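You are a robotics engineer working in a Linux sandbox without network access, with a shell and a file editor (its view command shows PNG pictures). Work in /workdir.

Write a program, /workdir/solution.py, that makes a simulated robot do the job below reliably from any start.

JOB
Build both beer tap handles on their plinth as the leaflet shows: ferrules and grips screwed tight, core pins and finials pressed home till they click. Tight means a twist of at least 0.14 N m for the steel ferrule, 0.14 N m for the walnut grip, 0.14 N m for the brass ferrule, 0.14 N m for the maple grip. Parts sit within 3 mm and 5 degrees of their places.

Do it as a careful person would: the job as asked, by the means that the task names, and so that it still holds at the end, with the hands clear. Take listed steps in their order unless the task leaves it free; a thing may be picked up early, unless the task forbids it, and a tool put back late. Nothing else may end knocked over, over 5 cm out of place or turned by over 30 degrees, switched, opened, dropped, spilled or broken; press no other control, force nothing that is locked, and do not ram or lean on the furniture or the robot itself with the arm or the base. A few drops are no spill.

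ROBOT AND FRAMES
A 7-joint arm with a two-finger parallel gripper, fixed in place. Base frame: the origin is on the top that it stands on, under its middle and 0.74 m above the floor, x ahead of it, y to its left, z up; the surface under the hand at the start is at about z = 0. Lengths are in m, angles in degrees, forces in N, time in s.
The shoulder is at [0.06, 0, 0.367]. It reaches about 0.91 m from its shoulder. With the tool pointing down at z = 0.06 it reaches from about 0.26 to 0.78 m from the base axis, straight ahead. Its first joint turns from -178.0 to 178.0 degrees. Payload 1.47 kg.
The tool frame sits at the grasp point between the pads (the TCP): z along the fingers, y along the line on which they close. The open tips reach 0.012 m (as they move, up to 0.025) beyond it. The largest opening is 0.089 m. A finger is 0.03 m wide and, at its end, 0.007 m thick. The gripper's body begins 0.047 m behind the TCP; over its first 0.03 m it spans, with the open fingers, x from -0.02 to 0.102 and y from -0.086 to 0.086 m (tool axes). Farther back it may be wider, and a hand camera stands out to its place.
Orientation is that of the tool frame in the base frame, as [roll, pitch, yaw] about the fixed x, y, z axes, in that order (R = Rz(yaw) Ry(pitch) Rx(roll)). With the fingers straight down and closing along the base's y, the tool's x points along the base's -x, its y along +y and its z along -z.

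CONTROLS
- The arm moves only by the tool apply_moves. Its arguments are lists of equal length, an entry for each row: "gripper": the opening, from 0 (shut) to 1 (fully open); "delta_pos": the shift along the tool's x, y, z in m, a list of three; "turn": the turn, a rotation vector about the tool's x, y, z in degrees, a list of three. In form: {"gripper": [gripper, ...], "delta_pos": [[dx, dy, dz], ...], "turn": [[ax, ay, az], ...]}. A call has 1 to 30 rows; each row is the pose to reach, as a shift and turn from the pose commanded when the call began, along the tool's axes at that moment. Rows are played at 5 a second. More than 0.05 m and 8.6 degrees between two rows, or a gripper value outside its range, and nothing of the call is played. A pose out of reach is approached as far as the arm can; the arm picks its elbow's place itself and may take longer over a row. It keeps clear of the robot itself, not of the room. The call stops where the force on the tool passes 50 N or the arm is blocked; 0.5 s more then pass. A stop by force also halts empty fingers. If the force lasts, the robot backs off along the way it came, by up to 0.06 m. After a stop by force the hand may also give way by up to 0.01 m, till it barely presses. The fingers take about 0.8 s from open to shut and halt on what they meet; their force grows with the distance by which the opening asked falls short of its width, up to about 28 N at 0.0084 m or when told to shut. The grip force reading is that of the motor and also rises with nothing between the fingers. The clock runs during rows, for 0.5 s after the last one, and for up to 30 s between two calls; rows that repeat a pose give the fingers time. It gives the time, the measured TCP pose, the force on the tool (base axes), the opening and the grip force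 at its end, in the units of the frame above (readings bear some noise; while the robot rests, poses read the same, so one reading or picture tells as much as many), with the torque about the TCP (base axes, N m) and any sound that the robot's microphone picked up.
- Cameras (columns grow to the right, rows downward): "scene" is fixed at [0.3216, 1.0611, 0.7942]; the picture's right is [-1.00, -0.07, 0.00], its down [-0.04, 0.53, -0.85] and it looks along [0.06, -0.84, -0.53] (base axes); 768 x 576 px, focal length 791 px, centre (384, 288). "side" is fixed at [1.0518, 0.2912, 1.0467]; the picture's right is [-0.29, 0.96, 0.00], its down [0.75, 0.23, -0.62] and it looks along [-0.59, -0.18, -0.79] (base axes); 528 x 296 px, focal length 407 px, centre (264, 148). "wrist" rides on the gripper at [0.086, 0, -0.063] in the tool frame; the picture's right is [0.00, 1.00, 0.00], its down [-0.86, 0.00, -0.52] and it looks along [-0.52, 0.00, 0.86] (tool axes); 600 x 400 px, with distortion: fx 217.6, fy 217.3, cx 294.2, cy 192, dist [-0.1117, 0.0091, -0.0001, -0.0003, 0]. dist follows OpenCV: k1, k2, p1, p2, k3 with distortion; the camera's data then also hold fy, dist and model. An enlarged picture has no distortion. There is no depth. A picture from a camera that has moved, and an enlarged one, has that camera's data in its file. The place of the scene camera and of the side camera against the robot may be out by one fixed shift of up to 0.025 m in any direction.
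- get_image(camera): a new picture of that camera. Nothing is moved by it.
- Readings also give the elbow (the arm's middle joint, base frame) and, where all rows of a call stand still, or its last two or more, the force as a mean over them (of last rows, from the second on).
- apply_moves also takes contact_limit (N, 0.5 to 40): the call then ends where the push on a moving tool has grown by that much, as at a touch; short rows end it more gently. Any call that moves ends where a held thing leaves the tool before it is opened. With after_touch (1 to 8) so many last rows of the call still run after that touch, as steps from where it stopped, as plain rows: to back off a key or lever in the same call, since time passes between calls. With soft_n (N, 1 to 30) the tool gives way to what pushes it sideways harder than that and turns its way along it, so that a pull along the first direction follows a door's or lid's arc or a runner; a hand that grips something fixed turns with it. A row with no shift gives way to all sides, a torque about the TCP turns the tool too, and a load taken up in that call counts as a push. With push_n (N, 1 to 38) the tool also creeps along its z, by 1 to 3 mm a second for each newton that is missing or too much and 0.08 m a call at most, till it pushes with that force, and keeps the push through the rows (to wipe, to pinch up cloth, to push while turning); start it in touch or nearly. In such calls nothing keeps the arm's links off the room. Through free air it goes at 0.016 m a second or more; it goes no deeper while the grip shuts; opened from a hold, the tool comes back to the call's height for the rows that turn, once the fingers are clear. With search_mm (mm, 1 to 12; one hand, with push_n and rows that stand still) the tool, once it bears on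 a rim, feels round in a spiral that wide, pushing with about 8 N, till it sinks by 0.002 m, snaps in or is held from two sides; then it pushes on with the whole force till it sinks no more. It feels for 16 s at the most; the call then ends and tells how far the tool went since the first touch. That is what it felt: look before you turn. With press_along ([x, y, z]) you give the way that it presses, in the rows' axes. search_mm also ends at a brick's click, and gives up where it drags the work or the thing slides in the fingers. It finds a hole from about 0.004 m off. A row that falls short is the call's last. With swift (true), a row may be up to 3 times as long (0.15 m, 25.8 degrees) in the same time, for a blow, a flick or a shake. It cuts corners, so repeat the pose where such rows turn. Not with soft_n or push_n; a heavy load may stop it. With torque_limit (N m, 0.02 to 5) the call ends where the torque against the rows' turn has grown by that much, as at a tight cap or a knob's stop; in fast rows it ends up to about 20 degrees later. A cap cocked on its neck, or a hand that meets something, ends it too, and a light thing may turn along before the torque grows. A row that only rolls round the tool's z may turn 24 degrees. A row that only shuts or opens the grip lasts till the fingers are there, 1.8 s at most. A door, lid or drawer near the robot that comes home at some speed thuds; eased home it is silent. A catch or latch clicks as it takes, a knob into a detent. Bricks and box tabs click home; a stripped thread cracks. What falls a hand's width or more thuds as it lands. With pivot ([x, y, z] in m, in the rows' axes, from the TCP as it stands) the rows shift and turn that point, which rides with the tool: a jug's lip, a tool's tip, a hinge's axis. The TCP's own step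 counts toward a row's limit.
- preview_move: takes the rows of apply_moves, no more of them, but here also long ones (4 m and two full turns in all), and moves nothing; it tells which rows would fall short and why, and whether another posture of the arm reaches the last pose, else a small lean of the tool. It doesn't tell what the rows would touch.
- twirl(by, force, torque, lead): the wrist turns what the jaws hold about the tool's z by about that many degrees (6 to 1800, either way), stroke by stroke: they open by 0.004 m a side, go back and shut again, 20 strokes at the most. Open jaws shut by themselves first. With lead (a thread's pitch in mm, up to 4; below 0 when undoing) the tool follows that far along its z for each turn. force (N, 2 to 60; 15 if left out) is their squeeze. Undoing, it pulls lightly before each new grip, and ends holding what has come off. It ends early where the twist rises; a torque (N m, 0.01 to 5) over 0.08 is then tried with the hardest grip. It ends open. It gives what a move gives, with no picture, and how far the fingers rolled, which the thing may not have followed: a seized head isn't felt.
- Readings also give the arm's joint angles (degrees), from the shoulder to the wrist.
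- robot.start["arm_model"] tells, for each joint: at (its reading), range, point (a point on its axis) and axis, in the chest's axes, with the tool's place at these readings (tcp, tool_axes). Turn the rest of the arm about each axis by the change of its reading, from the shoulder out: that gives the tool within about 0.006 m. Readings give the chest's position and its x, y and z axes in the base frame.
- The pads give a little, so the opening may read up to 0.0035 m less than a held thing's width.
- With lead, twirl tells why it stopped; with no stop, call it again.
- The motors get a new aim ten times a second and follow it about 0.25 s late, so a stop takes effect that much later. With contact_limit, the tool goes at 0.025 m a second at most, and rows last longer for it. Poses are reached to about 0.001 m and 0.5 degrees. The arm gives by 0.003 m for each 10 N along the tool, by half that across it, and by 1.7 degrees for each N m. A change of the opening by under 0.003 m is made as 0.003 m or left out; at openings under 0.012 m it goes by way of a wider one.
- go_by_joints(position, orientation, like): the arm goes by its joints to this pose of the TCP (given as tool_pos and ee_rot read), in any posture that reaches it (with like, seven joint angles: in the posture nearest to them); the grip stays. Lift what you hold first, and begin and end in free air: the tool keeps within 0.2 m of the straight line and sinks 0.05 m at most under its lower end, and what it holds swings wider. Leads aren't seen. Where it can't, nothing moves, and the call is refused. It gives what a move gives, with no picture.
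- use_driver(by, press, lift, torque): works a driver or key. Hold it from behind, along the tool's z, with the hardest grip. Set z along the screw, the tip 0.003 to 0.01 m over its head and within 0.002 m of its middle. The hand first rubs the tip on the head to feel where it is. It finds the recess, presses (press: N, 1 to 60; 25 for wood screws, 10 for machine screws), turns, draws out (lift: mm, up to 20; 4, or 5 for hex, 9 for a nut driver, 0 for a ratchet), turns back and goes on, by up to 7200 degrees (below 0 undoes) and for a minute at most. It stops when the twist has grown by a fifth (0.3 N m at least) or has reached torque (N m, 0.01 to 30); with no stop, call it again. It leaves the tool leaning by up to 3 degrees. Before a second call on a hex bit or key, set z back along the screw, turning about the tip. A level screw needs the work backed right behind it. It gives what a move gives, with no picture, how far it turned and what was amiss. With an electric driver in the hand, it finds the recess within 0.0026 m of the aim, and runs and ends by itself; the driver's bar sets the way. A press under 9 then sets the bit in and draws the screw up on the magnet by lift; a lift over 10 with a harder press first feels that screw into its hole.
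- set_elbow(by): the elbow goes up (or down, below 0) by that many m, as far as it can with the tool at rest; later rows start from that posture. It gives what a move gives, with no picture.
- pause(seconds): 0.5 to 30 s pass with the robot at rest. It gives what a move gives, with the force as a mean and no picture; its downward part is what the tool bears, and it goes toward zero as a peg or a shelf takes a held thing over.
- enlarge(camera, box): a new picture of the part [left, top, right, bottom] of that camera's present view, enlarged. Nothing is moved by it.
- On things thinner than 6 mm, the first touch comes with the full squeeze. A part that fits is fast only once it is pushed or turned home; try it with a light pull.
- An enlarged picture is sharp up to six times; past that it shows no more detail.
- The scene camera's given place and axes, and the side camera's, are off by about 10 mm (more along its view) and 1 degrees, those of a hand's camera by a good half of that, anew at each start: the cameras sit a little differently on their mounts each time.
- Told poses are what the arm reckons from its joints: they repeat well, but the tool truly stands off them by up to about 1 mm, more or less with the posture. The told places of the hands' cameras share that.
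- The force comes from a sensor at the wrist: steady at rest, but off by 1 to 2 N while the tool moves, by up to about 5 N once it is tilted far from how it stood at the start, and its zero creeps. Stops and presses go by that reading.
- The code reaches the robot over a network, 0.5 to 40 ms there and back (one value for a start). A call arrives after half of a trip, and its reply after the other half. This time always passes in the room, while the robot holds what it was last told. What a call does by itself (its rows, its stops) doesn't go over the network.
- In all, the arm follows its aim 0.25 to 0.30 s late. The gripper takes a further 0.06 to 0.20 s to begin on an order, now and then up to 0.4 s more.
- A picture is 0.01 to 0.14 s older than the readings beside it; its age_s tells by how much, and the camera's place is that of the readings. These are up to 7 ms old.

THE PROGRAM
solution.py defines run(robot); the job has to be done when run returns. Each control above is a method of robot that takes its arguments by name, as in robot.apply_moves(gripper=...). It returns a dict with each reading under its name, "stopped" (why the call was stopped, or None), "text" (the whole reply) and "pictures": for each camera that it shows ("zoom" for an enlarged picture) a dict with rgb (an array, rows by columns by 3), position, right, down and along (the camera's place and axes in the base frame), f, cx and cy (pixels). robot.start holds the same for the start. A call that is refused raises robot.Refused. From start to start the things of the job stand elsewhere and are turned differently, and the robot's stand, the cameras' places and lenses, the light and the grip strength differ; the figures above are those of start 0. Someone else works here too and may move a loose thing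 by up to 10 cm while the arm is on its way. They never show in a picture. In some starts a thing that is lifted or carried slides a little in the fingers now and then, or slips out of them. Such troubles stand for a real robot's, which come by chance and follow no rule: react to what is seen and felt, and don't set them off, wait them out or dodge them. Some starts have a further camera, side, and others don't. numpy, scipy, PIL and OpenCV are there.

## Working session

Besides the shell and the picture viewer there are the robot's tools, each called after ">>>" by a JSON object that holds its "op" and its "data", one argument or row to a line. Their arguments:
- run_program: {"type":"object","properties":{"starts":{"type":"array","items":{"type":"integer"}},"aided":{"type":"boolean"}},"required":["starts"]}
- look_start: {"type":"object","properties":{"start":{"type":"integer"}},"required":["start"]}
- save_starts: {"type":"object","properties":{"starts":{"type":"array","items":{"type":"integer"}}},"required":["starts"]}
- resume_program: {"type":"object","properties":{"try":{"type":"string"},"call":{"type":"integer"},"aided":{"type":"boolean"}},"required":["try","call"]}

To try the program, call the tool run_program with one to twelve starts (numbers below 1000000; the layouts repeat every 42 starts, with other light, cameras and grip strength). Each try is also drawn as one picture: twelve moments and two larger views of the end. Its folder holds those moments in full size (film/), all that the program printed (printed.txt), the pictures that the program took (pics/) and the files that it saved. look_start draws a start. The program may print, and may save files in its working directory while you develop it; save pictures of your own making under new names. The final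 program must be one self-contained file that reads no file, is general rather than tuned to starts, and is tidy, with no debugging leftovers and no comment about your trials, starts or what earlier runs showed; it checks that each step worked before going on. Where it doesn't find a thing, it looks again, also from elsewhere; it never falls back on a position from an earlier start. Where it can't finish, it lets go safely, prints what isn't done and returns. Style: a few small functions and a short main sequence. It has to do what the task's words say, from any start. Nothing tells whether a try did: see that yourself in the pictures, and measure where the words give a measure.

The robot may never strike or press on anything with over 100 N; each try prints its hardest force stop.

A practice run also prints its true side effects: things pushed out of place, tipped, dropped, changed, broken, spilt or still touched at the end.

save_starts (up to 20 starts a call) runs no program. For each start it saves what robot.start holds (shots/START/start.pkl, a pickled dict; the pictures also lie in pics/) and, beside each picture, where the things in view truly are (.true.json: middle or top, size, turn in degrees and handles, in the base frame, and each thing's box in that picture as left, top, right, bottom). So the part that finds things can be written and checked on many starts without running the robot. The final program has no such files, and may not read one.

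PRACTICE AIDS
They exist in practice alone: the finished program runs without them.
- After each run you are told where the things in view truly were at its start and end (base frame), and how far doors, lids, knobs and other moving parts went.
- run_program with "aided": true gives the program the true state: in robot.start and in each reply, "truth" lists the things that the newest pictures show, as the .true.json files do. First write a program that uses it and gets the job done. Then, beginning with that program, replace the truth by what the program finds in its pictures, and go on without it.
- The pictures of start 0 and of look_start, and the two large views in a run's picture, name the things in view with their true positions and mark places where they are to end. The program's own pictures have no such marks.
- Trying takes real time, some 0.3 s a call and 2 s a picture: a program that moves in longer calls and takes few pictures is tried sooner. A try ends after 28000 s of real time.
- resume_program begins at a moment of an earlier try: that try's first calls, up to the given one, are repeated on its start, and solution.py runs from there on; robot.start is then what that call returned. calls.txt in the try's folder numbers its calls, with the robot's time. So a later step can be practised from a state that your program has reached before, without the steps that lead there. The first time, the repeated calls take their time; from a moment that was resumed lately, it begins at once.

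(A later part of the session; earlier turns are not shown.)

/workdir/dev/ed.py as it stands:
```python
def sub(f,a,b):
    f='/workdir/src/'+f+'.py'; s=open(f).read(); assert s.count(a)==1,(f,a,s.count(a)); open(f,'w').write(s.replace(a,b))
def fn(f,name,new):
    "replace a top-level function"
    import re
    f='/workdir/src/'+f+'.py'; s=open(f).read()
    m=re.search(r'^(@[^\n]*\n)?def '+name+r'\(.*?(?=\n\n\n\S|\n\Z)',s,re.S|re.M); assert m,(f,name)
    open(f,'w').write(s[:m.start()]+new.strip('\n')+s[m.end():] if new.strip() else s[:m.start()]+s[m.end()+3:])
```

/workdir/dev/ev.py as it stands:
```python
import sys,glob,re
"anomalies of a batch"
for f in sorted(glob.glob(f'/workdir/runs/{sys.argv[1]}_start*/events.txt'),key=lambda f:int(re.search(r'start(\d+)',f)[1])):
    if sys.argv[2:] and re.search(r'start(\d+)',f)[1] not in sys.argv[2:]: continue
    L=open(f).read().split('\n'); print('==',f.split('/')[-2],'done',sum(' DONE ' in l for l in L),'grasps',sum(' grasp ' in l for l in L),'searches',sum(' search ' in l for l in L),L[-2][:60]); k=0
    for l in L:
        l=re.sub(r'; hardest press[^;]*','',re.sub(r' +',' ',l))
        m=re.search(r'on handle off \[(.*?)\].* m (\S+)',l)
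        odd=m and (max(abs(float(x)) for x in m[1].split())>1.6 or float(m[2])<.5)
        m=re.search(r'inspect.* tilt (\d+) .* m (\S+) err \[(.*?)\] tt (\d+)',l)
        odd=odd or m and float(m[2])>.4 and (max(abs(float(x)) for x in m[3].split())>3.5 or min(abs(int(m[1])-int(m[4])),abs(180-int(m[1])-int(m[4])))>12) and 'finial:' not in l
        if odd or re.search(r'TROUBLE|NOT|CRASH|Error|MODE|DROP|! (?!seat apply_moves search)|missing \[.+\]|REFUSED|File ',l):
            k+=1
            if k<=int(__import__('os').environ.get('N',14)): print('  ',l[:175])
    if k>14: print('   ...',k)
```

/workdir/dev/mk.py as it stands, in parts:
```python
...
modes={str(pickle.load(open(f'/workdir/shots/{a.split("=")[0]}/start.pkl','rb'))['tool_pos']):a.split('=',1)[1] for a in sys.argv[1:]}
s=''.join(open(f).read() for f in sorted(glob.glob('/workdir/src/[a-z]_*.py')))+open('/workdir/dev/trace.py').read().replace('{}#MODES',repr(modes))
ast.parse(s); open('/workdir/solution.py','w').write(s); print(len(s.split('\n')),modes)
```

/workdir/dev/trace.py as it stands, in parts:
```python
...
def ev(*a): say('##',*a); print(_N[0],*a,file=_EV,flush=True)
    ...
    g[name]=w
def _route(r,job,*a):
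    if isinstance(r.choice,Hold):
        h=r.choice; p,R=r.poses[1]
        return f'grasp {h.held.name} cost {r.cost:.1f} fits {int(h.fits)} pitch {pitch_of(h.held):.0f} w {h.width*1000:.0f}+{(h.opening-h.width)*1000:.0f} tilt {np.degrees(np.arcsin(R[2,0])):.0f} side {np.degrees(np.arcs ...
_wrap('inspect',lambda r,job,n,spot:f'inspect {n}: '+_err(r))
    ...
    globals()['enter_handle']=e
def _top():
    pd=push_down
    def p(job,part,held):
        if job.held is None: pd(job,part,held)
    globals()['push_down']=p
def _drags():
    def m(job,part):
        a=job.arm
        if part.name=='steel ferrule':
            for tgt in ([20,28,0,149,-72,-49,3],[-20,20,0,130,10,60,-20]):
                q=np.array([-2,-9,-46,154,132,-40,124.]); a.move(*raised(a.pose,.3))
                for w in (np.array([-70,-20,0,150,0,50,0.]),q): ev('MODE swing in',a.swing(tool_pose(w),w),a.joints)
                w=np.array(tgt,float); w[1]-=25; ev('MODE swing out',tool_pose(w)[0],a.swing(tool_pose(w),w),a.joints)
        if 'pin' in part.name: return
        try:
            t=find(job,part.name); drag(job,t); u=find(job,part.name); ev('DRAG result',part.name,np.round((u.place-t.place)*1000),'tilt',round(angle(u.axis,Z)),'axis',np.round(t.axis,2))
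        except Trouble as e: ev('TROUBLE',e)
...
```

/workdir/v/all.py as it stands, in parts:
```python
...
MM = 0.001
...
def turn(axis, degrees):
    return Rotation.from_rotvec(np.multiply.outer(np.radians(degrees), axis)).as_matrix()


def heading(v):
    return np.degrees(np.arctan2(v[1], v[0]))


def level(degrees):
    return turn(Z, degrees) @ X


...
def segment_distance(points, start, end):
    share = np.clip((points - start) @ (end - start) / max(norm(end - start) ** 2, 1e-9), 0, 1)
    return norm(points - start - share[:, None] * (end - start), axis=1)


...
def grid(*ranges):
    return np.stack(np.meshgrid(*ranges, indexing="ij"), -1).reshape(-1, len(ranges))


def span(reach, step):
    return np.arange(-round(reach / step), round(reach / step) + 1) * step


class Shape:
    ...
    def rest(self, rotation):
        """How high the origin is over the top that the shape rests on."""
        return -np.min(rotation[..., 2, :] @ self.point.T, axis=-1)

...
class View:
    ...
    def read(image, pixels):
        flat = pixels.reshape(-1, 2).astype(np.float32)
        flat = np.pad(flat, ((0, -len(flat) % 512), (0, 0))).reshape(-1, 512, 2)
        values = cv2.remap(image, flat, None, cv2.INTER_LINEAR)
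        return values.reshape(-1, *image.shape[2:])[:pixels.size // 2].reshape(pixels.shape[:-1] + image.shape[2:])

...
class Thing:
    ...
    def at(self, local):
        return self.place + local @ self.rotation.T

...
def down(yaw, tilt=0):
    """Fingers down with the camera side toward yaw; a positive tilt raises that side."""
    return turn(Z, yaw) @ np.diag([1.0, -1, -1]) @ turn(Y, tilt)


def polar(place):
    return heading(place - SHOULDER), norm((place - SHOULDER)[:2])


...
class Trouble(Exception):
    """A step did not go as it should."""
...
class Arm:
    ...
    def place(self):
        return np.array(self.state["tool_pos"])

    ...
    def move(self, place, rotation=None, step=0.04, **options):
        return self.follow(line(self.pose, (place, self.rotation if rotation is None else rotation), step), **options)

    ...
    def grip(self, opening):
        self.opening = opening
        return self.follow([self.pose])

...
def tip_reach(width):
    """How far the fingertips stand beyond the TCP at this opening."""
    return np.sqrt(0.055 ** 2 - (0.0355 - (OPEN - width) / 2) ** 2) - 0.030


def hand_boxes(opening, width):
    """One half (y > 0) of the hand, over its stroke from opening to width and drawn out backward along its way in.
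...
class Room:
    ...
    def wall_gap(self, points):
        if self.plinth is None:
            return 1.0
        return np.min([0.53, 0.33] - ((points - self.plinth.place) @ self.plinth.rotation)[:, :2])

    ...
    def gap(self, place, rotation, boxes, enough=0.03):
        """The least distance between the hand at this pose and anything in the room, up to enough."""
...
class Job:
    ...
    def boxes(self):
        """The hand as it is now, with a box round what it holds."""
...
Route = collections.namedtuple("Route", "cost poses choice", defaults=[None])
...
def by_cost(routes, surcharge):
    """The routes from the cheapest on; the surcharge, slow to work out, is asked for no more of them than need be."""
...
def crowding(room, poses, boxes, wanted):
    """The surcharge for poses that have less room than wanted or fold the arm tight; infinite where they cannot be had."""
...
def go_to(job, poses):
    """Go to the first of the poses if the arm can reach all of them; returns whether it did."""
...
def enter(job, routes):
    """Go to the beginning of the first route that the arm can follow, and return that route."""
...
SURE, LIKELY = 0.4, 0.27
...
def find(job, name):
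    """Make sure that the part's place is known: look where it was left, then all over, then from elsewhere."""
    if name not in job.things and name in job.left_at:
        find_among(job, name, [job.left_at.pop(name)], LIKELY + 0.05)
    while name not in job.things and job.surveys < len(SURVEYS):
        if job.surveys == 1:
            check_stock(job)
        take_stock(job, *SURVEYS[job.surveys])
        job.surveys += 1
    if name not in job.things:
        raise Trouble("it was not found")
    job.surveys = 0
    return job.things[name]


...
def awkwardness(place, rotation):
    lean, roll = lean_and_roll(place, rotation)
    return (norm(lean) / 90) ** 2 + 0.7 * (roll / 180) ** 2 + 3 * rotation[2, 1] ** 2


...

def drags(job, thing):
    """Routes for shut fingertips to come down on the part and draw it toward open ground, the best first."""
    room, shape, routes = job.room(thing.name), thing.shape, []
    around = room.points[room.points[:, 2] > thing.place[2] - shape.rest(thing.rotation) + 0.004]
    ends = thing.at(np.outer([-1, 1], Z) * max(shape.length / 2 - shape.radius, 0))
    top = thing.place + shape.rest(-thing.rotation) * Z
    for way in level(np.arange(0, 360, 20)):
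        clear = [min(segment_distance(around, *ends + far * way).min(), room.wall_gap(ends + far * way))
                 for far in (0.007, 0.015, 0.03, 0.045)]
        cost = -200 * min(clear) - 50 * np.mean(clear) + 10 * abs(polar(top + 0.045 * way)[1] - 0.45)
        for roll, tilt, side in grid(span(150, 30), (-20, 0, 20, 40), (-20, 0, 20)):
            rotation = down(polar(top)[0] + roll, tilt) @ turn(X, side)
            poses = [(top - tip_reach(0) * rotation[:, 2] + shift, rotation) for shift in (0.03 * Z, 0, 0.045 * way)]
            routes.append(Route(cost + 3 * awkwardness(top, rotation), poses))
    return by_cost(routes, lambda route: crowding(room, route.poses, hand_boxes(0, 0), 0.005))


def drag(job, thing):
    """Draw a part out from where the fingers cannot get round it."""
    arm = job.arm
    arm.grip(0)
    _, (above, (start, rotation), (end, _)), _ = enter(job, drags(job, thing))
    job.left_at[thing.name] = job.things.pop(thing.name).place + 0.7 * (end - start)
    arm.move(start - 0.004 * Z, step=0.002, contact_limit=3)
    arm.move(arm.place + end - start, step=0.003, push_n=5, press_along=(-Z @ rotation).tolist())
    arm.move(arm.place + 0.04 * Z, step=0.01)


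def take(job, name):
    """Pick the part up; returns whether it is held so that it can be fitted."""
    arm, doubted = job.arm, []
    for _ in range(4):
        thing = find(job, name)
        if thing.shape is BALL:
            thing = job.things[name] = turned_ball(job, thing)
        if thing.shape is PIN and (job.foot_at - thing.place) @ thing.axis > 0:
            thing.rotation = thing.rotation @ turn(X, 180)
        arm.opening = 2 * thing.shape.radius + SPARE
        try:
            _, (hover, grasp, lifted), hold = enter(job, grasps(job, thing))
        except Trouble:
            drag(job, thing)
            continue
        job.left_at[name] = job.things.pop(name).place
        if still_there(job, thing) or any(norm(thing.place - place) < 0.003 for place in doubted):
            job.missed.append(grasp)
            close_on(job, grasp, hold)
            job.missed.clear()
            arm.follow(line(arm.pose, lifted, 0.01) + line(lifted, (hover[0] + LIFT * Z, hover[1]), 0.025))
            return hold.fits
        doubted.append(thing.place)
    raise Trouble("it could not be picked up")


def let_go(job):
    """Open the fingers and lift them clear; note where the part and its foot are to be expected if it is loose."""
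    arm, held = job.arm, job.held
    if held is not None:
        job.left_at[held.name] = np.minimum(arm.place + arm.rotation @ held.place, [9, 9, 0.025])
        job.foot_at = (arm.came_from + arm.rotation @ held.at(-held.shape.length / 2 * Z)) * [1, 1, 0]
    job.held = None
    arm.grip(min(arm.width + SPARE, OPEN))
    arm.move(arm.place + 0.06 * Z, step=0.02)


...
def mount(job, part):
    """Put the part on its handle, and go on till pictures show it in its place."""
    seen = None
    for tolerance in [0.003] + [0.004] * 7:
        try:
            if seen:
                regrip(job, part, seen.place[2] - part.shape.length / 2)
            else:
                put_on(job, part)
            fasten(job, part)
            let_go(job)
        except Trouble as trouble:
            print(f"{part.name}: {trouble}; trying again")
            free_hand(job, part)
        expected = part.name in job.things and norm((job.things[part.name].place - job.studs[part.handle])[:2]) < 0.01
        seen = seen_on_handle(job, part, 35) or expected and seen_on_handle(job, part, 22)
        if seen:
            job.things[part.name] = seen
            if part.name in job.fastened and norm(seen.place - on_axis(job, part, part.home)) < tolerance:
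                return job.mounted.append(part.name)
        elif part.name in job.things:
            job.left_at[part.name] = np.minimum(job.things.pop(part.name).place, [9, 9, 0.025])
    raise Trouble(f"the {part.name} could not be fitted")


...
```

```bash
cd /workdir && cat > v/ed1.py <<'E'
import sys; sys.path.insert(0,'dev')
from ed import *
fn('k_grasp','drags','''def drags(job, thing):
    """Routes for shut fingertips to move the part toward open ground, from behind it or else pressing on its top."""
    room, shape, body, routes = job.room(thing.name), thing.shape, thing.at(thing.shape.point), []
    around = room.points[room.points[:, 2] > body[:, 2].min() + 0.004]
    ends = thing.at(np.outer([-1, 1], Z) * max(shape.length / 2 - shape.radius, 0))
    top, fingers = np.r_[thing.place[:2], body[:, 2].max()], grid([-0.015, 0.015], [-0.007, 0.007], [0.005, tip_reach(0)])
    for way in level(np.arange(0, 360, 20)):
        clear = [min(segment_distance(around, *ends + far * way).min(), room.wall_gap(ends + far * way))
                 for far in (0.007, 0.015, 0.03, 0.045)]
        cost = -200 * min(clear) - 50 * np.mean(clear) + 10 * abs(polar(top + 0.045 * way)[1] - 0.45)
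        for roll, tilt, side in grid(span(150, 30), (-20, 0, 20, 40), (-20, 0, 20)):
            rotation = down(polar(top)[0] + roll, tilt) @ turn(X, side)
            corners = fingers @ rotation.T
            lowest = corners[corners[:, 2] < corners[:, 2].min() + MM].mean(0)
            back = np.max((thing.place - body) @ way) + np.max((corners - lowest) @ way) + 0.007
            for tip, far, on_top in ((thing.place - back * way + 0.002 * Z, 0.052, False), (top, 0.045, True)):
                poses = [(tip - lowest + shift, rotation) for shift in (0.04 * Z, 0, far * way)]
                extra = 1.5 if on_top else abs(rotation[:, 0] @ way)
                routes.append(Route(cost + extra + 3 * awkwardness(top, rotation), poses, on_top))
    return by_cost(routes, lambda route: crowding(room, route.poses, hand_boxes(0, 0), 0.007))
''')
fn('k_grasp','drag','''def drag(job, thing):
    """Move a part out from where the fingers cannot get round it."""
    arm = job.arm
    arm.grip(0)
    _, (_, (start, _), (end, _)), on_top = enter(job, drags(job, thing))
    del job.things[thing.name]
    job.left_at[thing.name] = [thing.place + share * (end - start) for share in (0.8, 0.3)]
    arm.move(start - 0.004 * Z, step=0.002, contact_limit=3)
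    if on_top:
        arm.move(arm.place - 0.0015 * Z)
    arm.move(arm.place + end - start, step=0.002, contact_limit=10 if on_top else 4)
    arm.move(arm.place + 0.04 * Z, step=0.01)
''')
sub('j_stock','[job.left_at.pop(name)], LIKELY','job.left_at.pop(name), LIKELY')
sub('k_grasp','job.left_at[name] = job.things.pop(name).place','job.left_at[name] = [job.things.pop(name).place]')
sub('k_grasp','= np.minimum(arm.place + arm.rotation @ held.place, [9, 9, 0.025])','= [beneath(arm.place + arm.rotation @ held.place)]')
sub('l_build','= np.minimum(job.things.pop(part.name).place, [9, 9, 0.025])','= [beneath(job.things.pop(part.name).place)]')
sub('k_grasp','''def let_go(job):''','''def beneath(place):
    """Where a part that is let go at this place comes to rest."""
    return np.r_[place[:2], min(place[2], 0.025)]


def let_go(job):''')
E
python3 v/ed1.py; python3 - <<'E'
s=open('/workdir/dev/trace.py').read()
s=s.replace("""def _route(r,job,*a):
""","""def _route(r,job,*a):
    if isinstance(r.choice,bool):
        p,R=r.poses[1]; return f'DRAG route on_top {r.choice} cost {r.cost:.1f} way {heading(r.poses[2][0]-p):.0f} tilt {np.degrees(np.arcsin(R[2,0])):.0f} side {np.degrees(np.arcsin(R[2,1])):.0f}'
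""")
s=s.replace("""        if part.name=='steel ferrule':
            for tgt""","""        if 0:
            for tgt""")
s=s.replace("""def _top():""","""def _hem():
    "build the lower part, then drop the upper parts beside the plinth"
    eh=enter_handle; left=['white collar','blue collar','steel finial','brass finial','hop cone','black collar']
    def e(job,part,held,feet):
        if job.held is not None and part.name in left:
            left.remove(part.name); a=job.arm; rng=np.random.default_rng(len(left)+_N[0]); pl=job.things['plinth']
            P=pl.at(np.array([rng.uniform(-.08,.08),rng.choice([-1,1])*rng.uniform(.05,.065),0]))
            for z in (.1,.13,.16,.19,.22):
                pose=(P+z*Z,down(polar(P)[0]+rng.choice([-90,90])))
                if job.room().gap(*pose,job.boxes())>.012 and go_to(job,[pose]): break
            ev('DROPPING',part.name,a.place); a.grip(a.width+.006); a.grip(0); raise Trouble('dropped on purpose')
        return eh(job,part,held,feet)
    globals()['enter_handle']=e
def _top():""")
open('/workdir/dev/trace.py','w').write(s)
E
cat dev/mk.py; python3 dev/mk.py '4=drags()' '35=drags()' '1=drags()' '34=hem()' '31=hem()' '40=hem()' '41=hem()'
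```

```text
import sys,glob,pickle,ast
modes={str(pickle.load(open(f'/workdir/shots/{a.split("=")[0]}/start.pkl','rb'))['tool_pos']):a.split('=',1)[1] for a in sys.argv[1:]}
s=''.join(open(f).read() for f in sorted(glob.glob('/workdir/src/[a-z]_*.py')))+open('/workdir/dev/trace.py').read().replace('{}#MODES',repr(modes))
ast.parse(s); open('/workdir/solution.py','w').write(s); print(len(s.split('\n')),modes)
1844 {'[0.5032, 0.0187, 0.3459]': 'drags()', '[0.5067, 0.0828, 0.3275]': 'drags()', '[0.4472, 0.116, 0.2862]': 'drags()', '[0.1628, 0.3377, 0.2606]': 'hem()', '[0.4509, -0.106, 0.343]': 'hem()', '[0.461, -0.0425, 0.2663]': 'hem()', '[0.0622, 0.4567, 0.3009]': 'hem()'}
```

```bash
cd /workdir && sed -i "s/left=\['white collar','blue collar','steel finial','brass finial','hop cone','black collar'\]/left=['white collar','blue collar','steel finial','brass finial']/" dev/trace.py && python3 dev/mk.py '4=drags()' '35=drags()' '34=hem()' '31=hem()' '40=hem()' '41=hem()'
```

```text
1844 {'[0.5032, 0.0187, 0.3459]': 'drags()', '[0.5067, 0.0828, 0.3275]': 'drags()', '[0.1628, 0.3377, 0.2606]': 'hem()', '[0.4509, -0.106, 0.343]': 'hem()', '[0.461, -0.0425, 0.2663]': 'hem()', '[0.0622, 0.4567, 0.3009]': 'hem()'}
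```

>>> {"op": "run_program", "data": {
  "starts": [4,35,34,31,40,41,7],
  "aided": true
}}

```text
start 4: the program ran to its end; ended at 737 s after 373 calls; force stops 0; side effects: none; picture: runs/038_start4/film.png
truly, at the start (base frame, m): red collar middle [0.419, 0.107, 0.019], turned -165.0 degrees; white collar middle [0.344, 0.049, 0.006], turned -84.0 degrees; wooden barrel middle [0.339, -0.219, 0.021], turned 41.0 degrees; black collar middle [0.148, -0.387, 0.017], turned 99.0 degrees; blue collar middle [0.465, -0.103, 0.006], turned 61.0 degrees; wooden hop cone middle [0.267, -0.026, 0.021], turned -45.0 degrees; steel ferrule middle [0.614, 0.023, 0.027], turned -20.0 degrees; walnut grip middle [0.482, 0.053, 0.029], turned -41.0 degrees; steel core pin middle [0.569, 0.003, 0.063], turned 45.0 degrees; steel finial middle [0.617, 0.107, 0.015], turned 6.0 degrees; brass ferrule middle [0.41, 0.003, 0.013], turned -155.0 degrees; maple grip middle [0.066, -0.316, 0.015], turned 166.0 degrees; brass core pin middle [0.211, -0.344, 0.063], turned 33.0 degrees; brass finial middle [0.079, -0.208, 0.028], turned 33.0 degrees; barrel handle rack middle [0.5, 0.073, 0.02], turned -135.0 degrees; tap handle leaflet middle [0.542, -0.266, 0.133], turned -137.0 degrees
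truly, at the end (base frame, m): red collar middle [0.409, 0.115, 0.018], turned -170.0 degrees; white collar middle [0.316, 0.08, 0.006], turned -95.0 degrees; wooden barrel middle [0.387, -0.203, 0.021], turned 36.0 degrees; black collar middle [0.137, -0.395, 0.006], turned 84.0 degrees; blue collar middle [0.443, -0.141, 0.006], turned 63.0 degrees; wooden hop cone middle [0.246, 0.012, 0.021], turned -59.0 degrees; steel ferrule middle [0.6, 0.045, 0.027], turned -18.0 degrees; walnut grip middle [0.51, 0.091, 0.03], turned -17.0 degrees; steel core pin middle [0.568, 0.004, 0.063], turned 45.0 degrees; steel finial middle [0.653, 0.118, 0.015], turned -180.0 degrees; brass ferrule middle [0.411, 0.003, 0.013], turned -148.0 degrees; maple grip middle [0.049, -0.347, 0.015], turned -157.0 degrees; brass core pin middle [0.212, -0.345, 0.063], turned 33.0 degrees; brass finial middle [0.086, -0.215, 0.028], turned 29.0 degrees; barrel handle rack middle [0.499, 0.074, 0.02], turned -135.0 degrees; tap handle leaflet middle [0.542, -0.266, 0.133], turned -137.0 degrees
solution.py:384: RuntimeWarning: Mean of empty slice.
  middle = places.mean(0)
  ret = um.true_divide(
CRASH

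start 35: the program ran to its end; ended at 1072 s after 639 calls; force stops 0; side effects: none; picture: runs/038_start35/film.png
truly, at the start (base frame, m): red collar middle [0.391, 0.153, 0.02], turned -77.0 degrees; white collar middle [0.294, 0.024, 0.006], turned -118.0 degrees; wooden barrel middle [0.325, -0.276, 0.021], turned 87.0 degrees; black collar middle [0.016, -0.362, 0.006], turned -37.0 degrees; blue collar middle [0.276, -0.46, 0.006], turned -93.0 degrees; wooden hop cone middle [0.208, -0.285, 0.034], turned 151.0 degrees; steel ferrule middle [0.605, -0.084, 0.013], turned -78.0 degrees; walnut grip middle [0.495, 0.089, 0.03], turned 9.0 degrees; steel core pin middle [0.471, 0.031, 0.063], turned 43.0 degrees; steel finial middle [0.443, -0.082, 0.015], turned 87.0 degrees; brass ferrule middle [0.348, -0.203, 0.013], turned 79.0 degrees; maple grip middle [0.2, -0.14, 0.016], turned 57.0 degrees; brass core pin middle [0.216, -0.35, 0.063], turned 45.0 degrees; brass finial middle [0.204, -0.023, 0.016], turned -41.0 degrees; barrel handle rack middle [0.404, 0.102, 0.02], turned -137.0 degrees
truly, at the end (base frame, m): red collar middle [0.384, 0.162, 0.02], turned -73.0 degrees; white collar middle [0.257, 0.042, 0.006], turned -132.0 degrees; wooden barrel middle [0.295, -0.247, 0.021], turned 74.0 degrees; black collar middle [0.009, -0.373, 0.006], turned -39.0 degrees; blue collar middle [0.241, -0.489, 0.006], turned -93.0 degrees; wooden hop cone middle [0.201, -0.276, 0.033], turned 138.0 degrees; steel ferrule middle [0.62, -0.078, 0.013], turned 21.0 degrees; walnut grip middle [0.574, 0.446, 0.016], turned 163.0 degrees; steel core pin middle [0.471, 0.031, 0.063], turned 43.0 degrees; steel finial middle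 [0.444, -0.083, 0.015], turned 87.0 degrees; brass ferrule middle [0.357, -0.203, 0.013], turned -9.0 degrees; maple grip middle [0.169, -0.103, 0.016], turned -169.0 degrees; brass core pin middle [0.216, -0.35, 0.063], turned 45.0 degrees; brass finial middle [0.203, -0.02, 0.016], turned -42.0 degrees; barrel handle rack middle [0.404, 0.102, 0.02], turned -137.0 degrees
solution.py:384: RuntimeWarning: Mean of empty slice.
  middle = places.mean(0)
  ret = um.true_divide(
CRASH

start 34: the program ran to its end; ended at 2297 s after 1271 calls; force stops 0; side effects: none; picture: runs/038_start34/film.png
truly, at the start (base frame, m): red collar middle [0.503, 0.525, 0.006], turned 26.0 degrees; white collar middle [0.202, 0.103, 0.006], turned -43.0 degrees; wooden barrel middle [0.176, 0.462, 0.021], turned 154.0 degrees; black collar middle [0.269, -0.134, 0.015], turned -55.0 degrees; wooden hop cone middle [0.374, 0.119, 0.021], turned -53.0 degrees; steel ferrule middle [0.379, 0.283, 0.013], turned 21.0 degrees; walnut grip middle [0.213, 0.172, 0.016], turned 161.0 degrees; steel core pin middle [0.423, 0.394, 0.063], turned 91.0 degrees; steel finial middle [0.337, 0.497, 0.015], turned -9.0 degrees; brass ferrule middle [0.159, 0.284, 0.013], turned 88.0 degrees; maple grip middle [0.39, 0.19, 0.016], turned -77.0 degrees; brass core pin middle [0.36, -0.029, 0.063], turned 105.0 degrees; brass finial middle [0.317, -0.095, 0.03], turned -136.0 degrees; barrel handle rack middle [0.325, 0.393, 0.02], turned -89.0 degrees
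truly, at the end (base frame, m): red collar middle [0.307, 0.232, 0.116], turned 22.0 degrees; white collar middle [0.307, 0.232, 0.17], turned -151.0 degrees; wooden barrel middle [0.307, 0.232, 0.143], turned -93.0 degrees; black collar middle [0.307, 0.128, 0.116], turned 43.0 degrees; blue collar middle [0.306, 0.128, 0.17], turned 132.0 degrees; wooden hop cone middle [0.306, 0.128, 0.143], turned -18.0 degrees; steel ferrule middle [0.307, 0.232, 0.043], turned 165.0 degrees; walnut grip middle [0.307, 0.232, 0.079], turned -99.0 degrees; steel core pin middle [0.307, 0.232, 0.141], turned 86.0 degrees; steel finial middle [0.306, 0.231, 0.191], turned 3.0 degrees; brass ferrule middle [0.307, 0.128, 0.043], turned 161.0 degrees; maple grip middle [0.307, 0.128, 0.079], turned 88.0 degrees; brass finial middle [0.305, 0.128, 0.193], turned 102.0 degrees; tap handle leaflet middle [0.572, 0.222, 0.133], turned -91.0 degrees; hop handle rack middle [0.266, -0.055, 0.02], turned -75.0 degrees
brass ferrule: it slipped; trying again
maple grip: it slipped; trying again
barrel: it slipped; trying again
white collar: dropped on purpose; trying again
blue collar: dropped on purpose; trying again
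steel finial: dropped on purpose; trying again
brass finial: dropped on purpose; trying again
Both tap handles are built.

start 31: the program ran to its end; ended at 2055 s after 1071 calls; force stops 0; side effects: none; picture: runs/038_start31/film.png
truly, at the start (base frame, m): red collar middle [0.609, -0.123, 0.006], turned 65.0 degrees; white collar middle [0.398, 0.099, 0.02], turned -90.0 degrees; wooden barrel middle [0.262, 0.092, 0.021], turned 40.0 degrees; black collar middle [0.247, -0.371, 0.013], turned 124.0 degrees; blue collar middle [0.366, -0.197, 0.006], turned 8.0 degrees; wooden hop cone middle [0.294, -0.235, 0.021], turned -177.0 degrees; steel ferrule middle [0.273, -0.073, 0.013], turned 116.0 degrees; walnut grip middle [0.326, 0.027, 0.03], turned 15.0 degrees; steel core pin middle [0.508, -0.069, 0.063], turned 46.0 degrees; steel finial middle [0.313, 0.148, 0.015], turned -164.0 degrees; brass ferrule middle [0.189, -0.115, 0.013], turned 147.0 degrees; maple grip middle [0.033, -0.42, 0.016], turned -117.0 degrees; brass core pin middle [0.18, -0.385, 0.063], turned 45.0 degrees; brass finial middle [0.169, -0.223, 0.016], turned 0.0 degrees; barrel handle rack middle [0.437, -0.001, 0.02], turned -134.0 degrees; tap handle leaflet middle [0.447, -0.365, 0.133], turned -134.0 degrees
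truly, at the end (base frame, m): red collar middle [0.311, -0.124, 0.116], turned 52.0 degrees; white collar middle [0.311, -0.123, 0.17], turned -44.0 degrees; wooden barrel middle [0.31, -0.124, 0.143], turned 3.0 degrees; black collar middle [0.237, -0.197, 0.116], turned -94.0 degrees; blue collar middle [0.237, -0.197, 0.17], turned 153.0 degrees; wooden hop cone middle [0.237, -0.197, 0.143], turned 178.0 degrees; steel ferrule middle [0.31, -0.124, 0.043], turned 81.0 degrees; walnut grip middle [0.31, -0.124, 0.079], turned 101.0 degrees; steel core pin middle [0.31, -0.123, 0.141], turned 51.0 degrees; steel finial middle [0.31, -0.123, 0.191], turned -152.0 degrees; brass ferrule middle [0.237, -0.197, 0.043], turned -96.0 degrees; maple grip middle [0.237, -0.197, 0.079], turned 80.0 degrees; brass core pin middle [0.236, -0.197, 0.141], turned 89.0 degrees; brass finial middle [0.236, -0.197, 0.193], turned 57.0 degrees; barrel handle rack middle [0.437, -0.001, 0.02], turned -134.0 degrees
white collar: dropped on purpose; trying again
blue collar: dropped on purpose; trying again
steel finial: dropped on purpose; trying again
brass finial: dropped on purpose; trying again
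Both tap handles are built.

start 40: the program ran to its end; ended at 2048 s after 997 calls; force stops 0; side effects: none; picture: runs/038_start40/film.png
truly, at the start (base frame, m): red collar middle [0.588, -0.117, 0.006], turned 47.0 degrees; white collar middle [0.455, 0.044, 0.02], turned 80.0 degrees; wooden barrel middle [0.364, 0.162, 0.021], turned -71.0 degrees; black collar middle [0.119, -0.524, 0.006], turned -18.0 degrees; blue collar middle [0.307, -0.295, 0.006], turned -76.0 degrees; wooden hop cone middle [0.188, -0.445, 0.035], turned 125.0 degrees; steel ferrule middle [0.469, -0.083, 0.027], turned 102.0 degrees; walnut grip middle [0.362, -0.053, 0.015], turned 62.0 degrees; steel core pin middle [0.498, -0.067, 0.063], turned 45.0 degrees; steel finial middle [0.297, 0.123, 0.015], turned 110.0 degrees; brass ferrule middle [0.309, -0.222, 0.013], turned 131.0 degrees; maple grip middle [-0.045, -0.363, 0.016], turned -120.0 degrees; brass core pin middle [0.212, -0.401, 0.063], turned 40.0 degrees; brass finial middle [0.044, -0.41, 0.016], turned 8.0 degrees; barrel handle rack middle [0.429, 0.002, 0.02], turned -135.0 degrees; tap handle leaflet middle [0.464, -0.351, 0.133], turned -135.0 degrees
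truly, at the end (base frame, m): red collar middle [0.311, -0.124, 0.116], turned -25.0 degrees; white collar middle [0.121, 0.009, 0.015], turned 159.0 degrees; wooden barrel middle [0.31, -0.124, 0.143], turned -86.0 degrees; black collar middle [0.237, -0.197, 0.116], turned 24.0 degrees; blue collar middle [0.307, -0.295, 0.006], turned -76.0 degrees; wooden hop cone middle [0.236, -0.197, 0.143], turned 174.0 degrees; steel ferrule middle [0.31, -0.124, 0.043], turned 139.0 degrees; walnut grip middle [0.31, -0.124, 0.079], turned 72.0 degrees; steel core pin middle [0.31, -0.124, 0.141], turned 30.0 degrees; steel finial middle [0.297, 0.123, 0.015], turned 110.0 degrees; brass ferrule middle [0.237, -0.197, 0.043], turned 165.0 degrees; maple grip middle [0.237, -0.197, 0.079], turned 100.0 degrees; brass core pin middle [0.236, -0.197, 0.142], turned 64.0 degrees; brass finial middle [0.044, -0.41, 0.016], turned 8.0 degrees; barrel handle rack middle [0.429, 0.002, 0.02], turned -135.0 degrees; tap handle leaflet middle [0.464, -0.351, 0.133], turned -135.0 degrees
white collar: dropped on purpose; trying again
white collar: no way to get the hand there; trying again
white collar: no way to get the hand there; trying again
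white collar: no way to get the hand there; trying again
white collar: no way to get the hand there; trying again
white collar: no way to get the hand there; trying again
white collar: no way to get the hand there; trying again
white collar: no way to get the hand there; trying again
Stopped: the white collar could not be fitted. Not done: white collar, blue collar, steel finial, brass finial

start 41: the program ran to its end; ended at 2115 s after 1130 calls; force stops 0; side effects: none; picture: runs/038_start41/film.png
truly, at the start (base frame, m): red collar middle [0.167, 0.541, 0.013], turned -163.0 degrees; white collar middle [0.445, 0.456, 0.006], turned -117.0 degrees; wooden barrel middle [0.432, 0.594, 0.021], turned -19.0 degrees; black collar middle [0.193, 0.254, 0.006], turned 6.0 degrees; blue collar middle [0.402, 0.348, 0.006], turned 45.0 degrees; wooden hop cone middle [0.341, -0.069, 0.021], turned 85.0 degrees; steel ferrule middle [0.126, 0.432, 0.013], turned -96.0 degrees; walnut grip middle [0.311, 0.492, 0.03], turned 29.0 degrees; steel core pin middle [0.4, 0.505, 0.063], turned 90.0 degrees; steel finial middle [0.227, 0.6, 0.015], turned -175.0 degrees; brass ferrule middle [0.232, 0.19, 0.013], turned -23.0 degrees; maple grip middle [0.293, -0.082, 0.016], turned -10.0 degrees; brass core pin middle [0.389, 0.052, 0.063], turned 95.0 degrees; brass finial middle [0.334, 0.155, 0.016], turned 71.0 degrees; barrel handle rack middle [0.302, 0.505, 0.02], turned -90.0 degrees
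truly, at the end (base frame, m): red collar middle [0.307, 0.332, 0.116], turned -87.0 degrees; white collar middle [0.308, 0.331, 0.17], turned 132.0 degrees; wooden barrel middle [0.308, 0.332, 0.143], turned -25.0 degrees; black collar middle [0.307, 0.228, 0.116], turned -8.0 degrees; blue collar middle [0.307, 0.228, 0.17], turned 21.0 degrees; wooden hop cone middle [0.307, 0.228, 0.143], turned 180.0 degrees; steel ferrule middle [0.307, 0.332, 0.043], turned 132.0 degrees; walnut grip middle [0.307, 0.332, 0.079], turned 162.0 degrees; steel core pin middle [0.308, 0.332, 0.141], turned 86.0 degrees; steel finial middle [0.308, 0.331, 0.191], turned -51.0 degrees; brass ferrule middle [0.307, 0.228, 0.043], turned 133.0 degrees; maple grip middle [0.307, 0.228, 0.079], turned -112.0 degrees; brass core pin middle [0.307, 0.228, 0.141], turned 148.0 degrees; brass finial middle [0.308, 0.227, 0.193], turned -92.0 degrees; barrel handle rack middle [0.302, 0.505, 0.02], turned -90.0 degrees
red collar: it slipped; trying again
white collar: it slipped; trying again
blue collar: dropped on purpose; trying again
steel finial: dropped on purpose; trying again
brass finial: dropped on purpose; trying again
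Both tap handles are built.

start 7: the program ran to its end; ended at 1728 s after 891 calls; force stops 0; side effects: none; picture: runs/038_start7/film.png
truly, at the start (base frame, m): red collar middle [0.481, 0.414, 0.006], turned -153.0 degrees; white collar middle [0.124, 0.487, 0.02], turned -10.0 degrees; wooden barrel middle [0.227, 0.282, 0.021], turned -69.0 degrees; black collar middle [0.218, -0.172, 0.006], turned -79.0 degrees; blue collar middle [0.207, 0.086, 0.006], turned -75.0 degrees; wooden hop cone middle [0.188, 0.161, 0.021], turned -118.0 degrees; steel ferrule middle [0.14, 0.283, 0.013], turned 48.0 degrees; walnut grip middle [0.206, 0.375, 0.03], turned 161.0 degrees; steel core pin middle [0.318, 0.4, 0.063], turned 71.0 degrees; steel finial middle [0.26, 0.558, 0.015], turned -46.0 degrees; brass ferrule middle [0.36, -0.148, 0.013], turned -107.0 degrees; maple grip middle [0.362, 0.08, 0.015], turned 11.0 degrees; brass core pin middle [0.4, -0.045, 0.063], turned 90.0 degrees; brass finial middle [0.29, 0.066, 0.019], turned -106.0 degrees; tap handle leaflet middle [0.565, 0.129, 0.133], turned -85.0 degrees; barrel handle rack middle [0.225, 0.432, 0.02], turned -109.0 degrees
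truly, at the end (base frame, m): red collar middle [0.307, 0.232, 0.116], turned -152.0 degrees; white collar middle [0.307, 0.231, 0.17], turned -53.0 degrees; wooden barrel middle [0.307, 0.232, 0.143], turned -38.0 degrees; black collar middle [0.307, 0.128, 0.116], turned -4.0 degrees; blue collar middle [0.306, 0.128, 0.17], turned -17.0 degrees; wooden hop cone middle [0.306, 0.128, 0.143], turned -115.0 degrees; steel ferrule middle [0.307, 0.232, 0.043], turned 97.0 degrees; walnut grip middle [0.307, 0.232, 0.079], turned 96.0 degrees; steel core pin middle [0.307, 0.232, 0.141], turned 54.0 degrees; steel finial middle [0.306, 0.231, 0.191], turned -61.0 degrees; brass ferrule middle [0.307, 0.128, 0.043], turned 92.0 degrees; maple grip middle [0.307, 0.128, 0.079], turned 79.0 degrees; brass finial middle [0.305, 0.127, 0.193], turned 12.0 degrees; tap handle leaflet middle [0.565, 0.129, 0.133], turned -85.0 degrees; hop handle rack middle [0.302, -0.045, 0.02], turned -90.0 degrees
steel finial: it slipped; trying again
Both tap handles are built.
```

```bash
cd /workdir; for s in 4 35; do grep -E "DRAG (route|result)|TROUBLE|!|CRASH" runs/038_start$s/events.txt | cut -c1-140; done; N=45 python3 dev/ev.py 038 34 31 40 41 7 | grep -v "on handle off\|NOT seen" | cut -c1-170
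```

```text
147 DRAG route on_top False cost -5.1 way 120 tilt 0 side 0
158 DRAG result steel ferrule [-13.  20.  -1.] tilt 89 axis [-0.32 -0.95  0.01]
162 DRAG route on_top False cost -2.2 way -20 tilt 20 side 0
178 DRAG result brass ferrule [-0.  0. -2.] tilt 90 axis [ 0.42 -0.91  0.01]
182 DRAG route on_top False cost -15.2 way 40 tilt 20 side 0
194 DRAG result walnut grip [29. 37.  1.] tilt 85 axis [-0.85 -0.53  0.08]
198 DRAG route on_top False cost -7.3 way -140 tilt 0 side 0
212 DRAG result maple grip [-17. -31.  -1.] tilt 86 axis [-0.17 -0.98  0.08]
215 DRAG route on_top False cost -19.0 way 140 tilt 0 side 0
231 DRAG result red collar [-10.   9.  -3.] tilt 0 axis [0. 0. 1.]
238 DRAG route on_top False cost -2.6 way -140 tilt 40 side 0
250 DRAG result black collar [-11.  -8. -11.] tilt 0 axis [-0.64 -0.36  0.68]
254 DRAG route on_top False cost -12.4 way 20 tilt 0 side 0
266 DRAG result barrel [47. 16.  0.] tilt 0 axis [0. 0. 1.]
270 DRAG route on_top False cost -14.4 way 140 tilt -20 side 0
282 DRAG result hop cone [-21.  37.   0.] tilt 0 axis [0. 0. 1.]
286 DRAG route on_top False cost -12.4 way 140 tilt 0 side 0
298 DRAG result white collar [-28.  31.  -2.] tilt 0 axis [0. 0. 1.]
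302 DRAG route on_top False cost -13.5 way -120 tilt 20 side 0
314 DRAG result blue collar [-22. -38.  -1.] tilt 0 axis [0. 0. 1.]
317 DRAG route on_top True cost -8.6 way 60 tilt 0 side 0
334 DRAG result steel finial [36. 10.  2.] tilt 0 axis [0. 0. 1.]
340 DRAG route on_top False cost -21.7 way -40 tilt -20 side 0
353 DRAG result brass finial [11. -7.  4.] tilt 0 axis [0. 0. 1.]
365 TROUBLE in close_on the fingers did not get it
373 CRASH Traceback (most recent call last):
162 DRAG route on_top False cost -5.9 way 20 tilt 40 side 0
179 DRAG result steel ferrule [15.  7.  0.] tilt 89 axis [ 0.2  -0.98  0.01]
184 DRAG route on_top False cost -10.4 way 0 tilt 20 side 0
201 DRAG result brass ferrule [ 9. -1.  0.] tilt 90 axis [0.19 0.98 0.01]
205 DRAG route on_top False cost -7.6 way 20 tilt 0 side 0
452 DRAG result walnut grip [ 79. 357. -14.] tilt 85 axis [-0.33 -0.94  0.09]
455 DRAG route on_top False cost -5.3 way 100 tilt -20 side 0
471 DRAG result maple grip [-30.  38.  -1.] tilt 85 axis [-0.68 -0.73  0.09]
475 DRAG route on_top False cost -33.9 way 120 tilt 0 side 0
491 DRAG result red collar [-7.  8.  0.] tilt 0 axis [0. 0. 1.]
495 DRAG route on_top False cost -21.5 way -120 tilt 0 side 0
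506 DRAG result black collar [ -4. -14.   7.] tilt 26 axis [0. 0. 1.]
510 DRAG route on_top False cost -9.0 way 160 tilt 20 side 0
523 DRAG result barrel [-30.  29.   0.] tilt 0 axis [0. 0. 1.]
527 DRAG route on_top False cost -10.6 way 140 tilt 20 side 0
544 DRAG result hop cone [-8.  8. -1.] tilt 0 axis [-0.08 -0.    1.  ]
548 DRAG route on_top False cost -13.5 way 160 tilt -20 side 0
560 DRAG result white collar [-37.  17.  -0.] tilt 0 axis [0. 0. 1.]
564 DRAG route on_top True cost -12.4 way -140 tilt -20 side 0
579 DRAG result blue collar [-34. -28.  -1.] tilt 0 axis [0. 0. 1.]
582 DRAG route on_top False cost -10.2 way -20 tilt 20 side 0
598 DRAG result steel finial [ 1. -1.  0.] tilt 0 axis [0. 0. 1.]
602 DRAG route on_top False cost -11.1 way 120 tilt -20 side 0
619 DRAG result brass finial [-1.  3.  0.] tilt 0 axis [0. 0. 1.]
627 TROUBLE in close_on the fingers did not get it
639 CRASH Traceback (most recent call last):
== 038_start7 done 14 grasps 24 searches 2 891 END mem 404 cpu 434 t 1727.9
   382 TOUCH OFF (NOT on) steel pin held now [-1. 0. 60.4]
   556 NOT still there white collar
   674 ! set_down apply_moves stopped in row 1: the held thing left the tool
   674 TROUBLE in enter it slipped
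   674 TROUBLE in set_down it slipped
   890 MODE straightened steel finial off [ 0.1 -0.1 1.6]
   890 MODE straightened brass finial off [-0.7 0. 1.1]
== 038_start31 done 14 grasps 24 searches 6 1071 END mem 419 cpu 389 t 2054.7
   0 MODE hem()
   618 DROPPING white collar [ 0.3073 -0.2012 0.16 ]
   619 ! seat apply_moves heard: thud
   620 TROUBLE in seat dropped on purpose
   713 DROPPING blue collar [ 0.3268 -0.1832 0.1897]
   714 ! seat apply_moves heard: thud
   715 TROUBLE in seat dropped on purpose
   826 DROPPING steel finial [ 0.2918 -0.2225 0.1901]
   827 ! seat apply_moves heard: thud
   828 TROUBLE in seat dropped on purpose
   950 DROPPING brass finial [ 0.1828 -0.1643 0.19 ]
   951 ! seat apply_moves heard: thud
   952 TROUBLE in seat dropped on purpose
   1070 MODE straightened steel finial off [0.3 1.1 0.7]
   1070 MODE straightened brass finial off [-0.4 0.6 1.3]
   ... 22
== 038_start34 done 14 grasps 32 searches 6 1271 END mem 404 cpu 494 t 2296.8
   0 MODE hem()
   60 inspect steel pin: steel pin at [422.1 392.3 58.6] tilt 0 sc 0.49 m 0.63 err [-0.9 -1.7 -4.4] tt 0
   66 inspect brass pin: brass pin at [358.6 -29. 58.3] tilt 0 sc 0.45 m 0.55 err [-1.4 -0. -4.7] tt 0
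   207 ! take apply_moves stopped in row 6: the held thing left the tool
   207 TROUBLE in take it slipped
   384 ! take apply_moves stopped in row 5: the held thing left the tool
   384 TROUBLE in take it slipped
   449 NOT still there maple grip
   516 NOT still there steel pin
   692 ! seat go_by_joints heard: thud ; stopped: the held thing left the tool
   692 TROUBLE in enter it slipped
   692 TROUBLE in seat it slipped
   763 NOT still there barrel
   774 NOT still there barrel
   870 ! take apply_moves out of reach, approached as far as the arm can: row 5 (row 5: the arm would meet the robot's body; short by 0.007 m and 0.0 degrees)
   871 ! seat apply_moves out of reach, approached as far as the arm can: row 1 (row 1: the arm would meet the robot's body; short by 0.038 m and 0.0 degrees)
   875 DROPPING white collar [0.3638 0.1098 0.1904]
   876 ! seat apply_moves heard: thud
   877 TROUBLE in seat dropped on purpose
   972 DROPPING blue collar [0.2483 0.2441 0.1906]
   973 ! seat apply_moves heard: thud
   974 TROUBLE in seat dropped on purpose
   1033 DROPPING steel finial [0.3653 0.148 0.1899]
   1034 ! seat apply_moves heard: thud
   1035 TROUBLE in seat dropped on purpose
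   1141 DROPPING brass finial [0.3691 0.1723 0.1594]
   1142 ! seat apply_moves heard: thud
   1143 TROUBLE in seat dropped on purpose
   1255 MODE straightened steel finial off [-0. -0. 0.3]
   1270 MODE straightened brass finial off [-0.2 1.2 0.5]
   ... 42
== 038_start40 done 10 grasps 16 searches 5 997 END mem 404 cpu 544 t 2048.1
   0 MODE hem()
   174 stock taken t=318.2 missing ['steel ferrule']
   251 stock taken t=433.4 missing ['steel ferrule']
   836 DROPPING white collar [ 0.2786 -0.0746 0.1899]
   837 ! seat apply_moves heard: thud
   838 TROUBLE in seat dropped on purpose
   896 TROUBLE in enter no way to get the hand there
   897 TROUBLE in enter no way to get the hand there
   897 TROUBLE in drag no way to get the hand there
   897 TROUBLE in take no way to get the hand there
   911 TROUBLE in enter no way to get the hand there
   912 TROUBLE in enter no way to get the hand there
   912 TROUBLE in drag no way to get the hand there
   912 TROUBLE in take no way to get the hand there
   926 TROUBLE in enter no way to get the hand there
   927 TROUBLE in enter no way to get the hand there
   927 TROUBLE in drag no way to get the hand there
   927 TROUBLE in take no way to get the hand there
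   941 TROUBLE in enter no way to get the hand there
   942 TROUBLE in enter no way to get the hand there
   942 TROUBLE in drag no way to get the hand there
   942 TROUBLE in take no way to get the hand there
   956 TROUBLE in enter no way to get the hand there
   957 TROUBLE in enter no way to get the hand there
   957 TROUBLE in drag no way to get the hand there
   957 TROUBLE in take no way to get the hand there
   971 TROUBLE in enter no way to get the hand there
   972 TROUBLE in enter no way to get the hand there
   972 TROUBLE in drag no way to get the hand there
   972 TROUBLE in take no way to get the hand there
   986 TROUBLE in enter no way to get the hand there
   987 TROUBLE in enter no way to get the hand there
   987 TROUBLE in drag no way to get the hand there
   987 TROUBLE in take no way to get the hand there
   996 TROUBLE in mount the white collar could not be fitted
   ... 44
== 038_start41 done 14 grasps 28 searches 8 1130 END mem 422 cpu 358 t 2114.8
   0 MODE hem()
   471 ! set_down go_by_joints stopped: the held thing left the tool
   471 TROUBLE in enter it slipped
   471 TROUBLE in set_down it slipped
   635 ! seat go_by_joints heard: thud ; stopped: the held thing left the tool
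   635 TROUBLE in seat it slipped
   704 DROPPING blue collar [0.3658 0.286 0.1598]
   705 ! seat apply_moves heard: thud
   706 TROUBLE in seat dropped on purpose
   765 DROPPING steel finial [0.2524 0.2065 0.22 ]
   766 ! seat apply_moves heard: thud
   767 TROUBLE in seat dropped on purpose
   958 DROPPING brass finial [0.2506 0.3268 0.1603]
   959 ! seat apply_moves heard: thud
   960 TROUBLE in seat dropped on purpose
   1129 MODE straightened steel finial off [ 1.6 -0.7 0.8]
   1129 MODE straightened brass finial off [ 1.2 -0.3 0.5]
   ... 24
```

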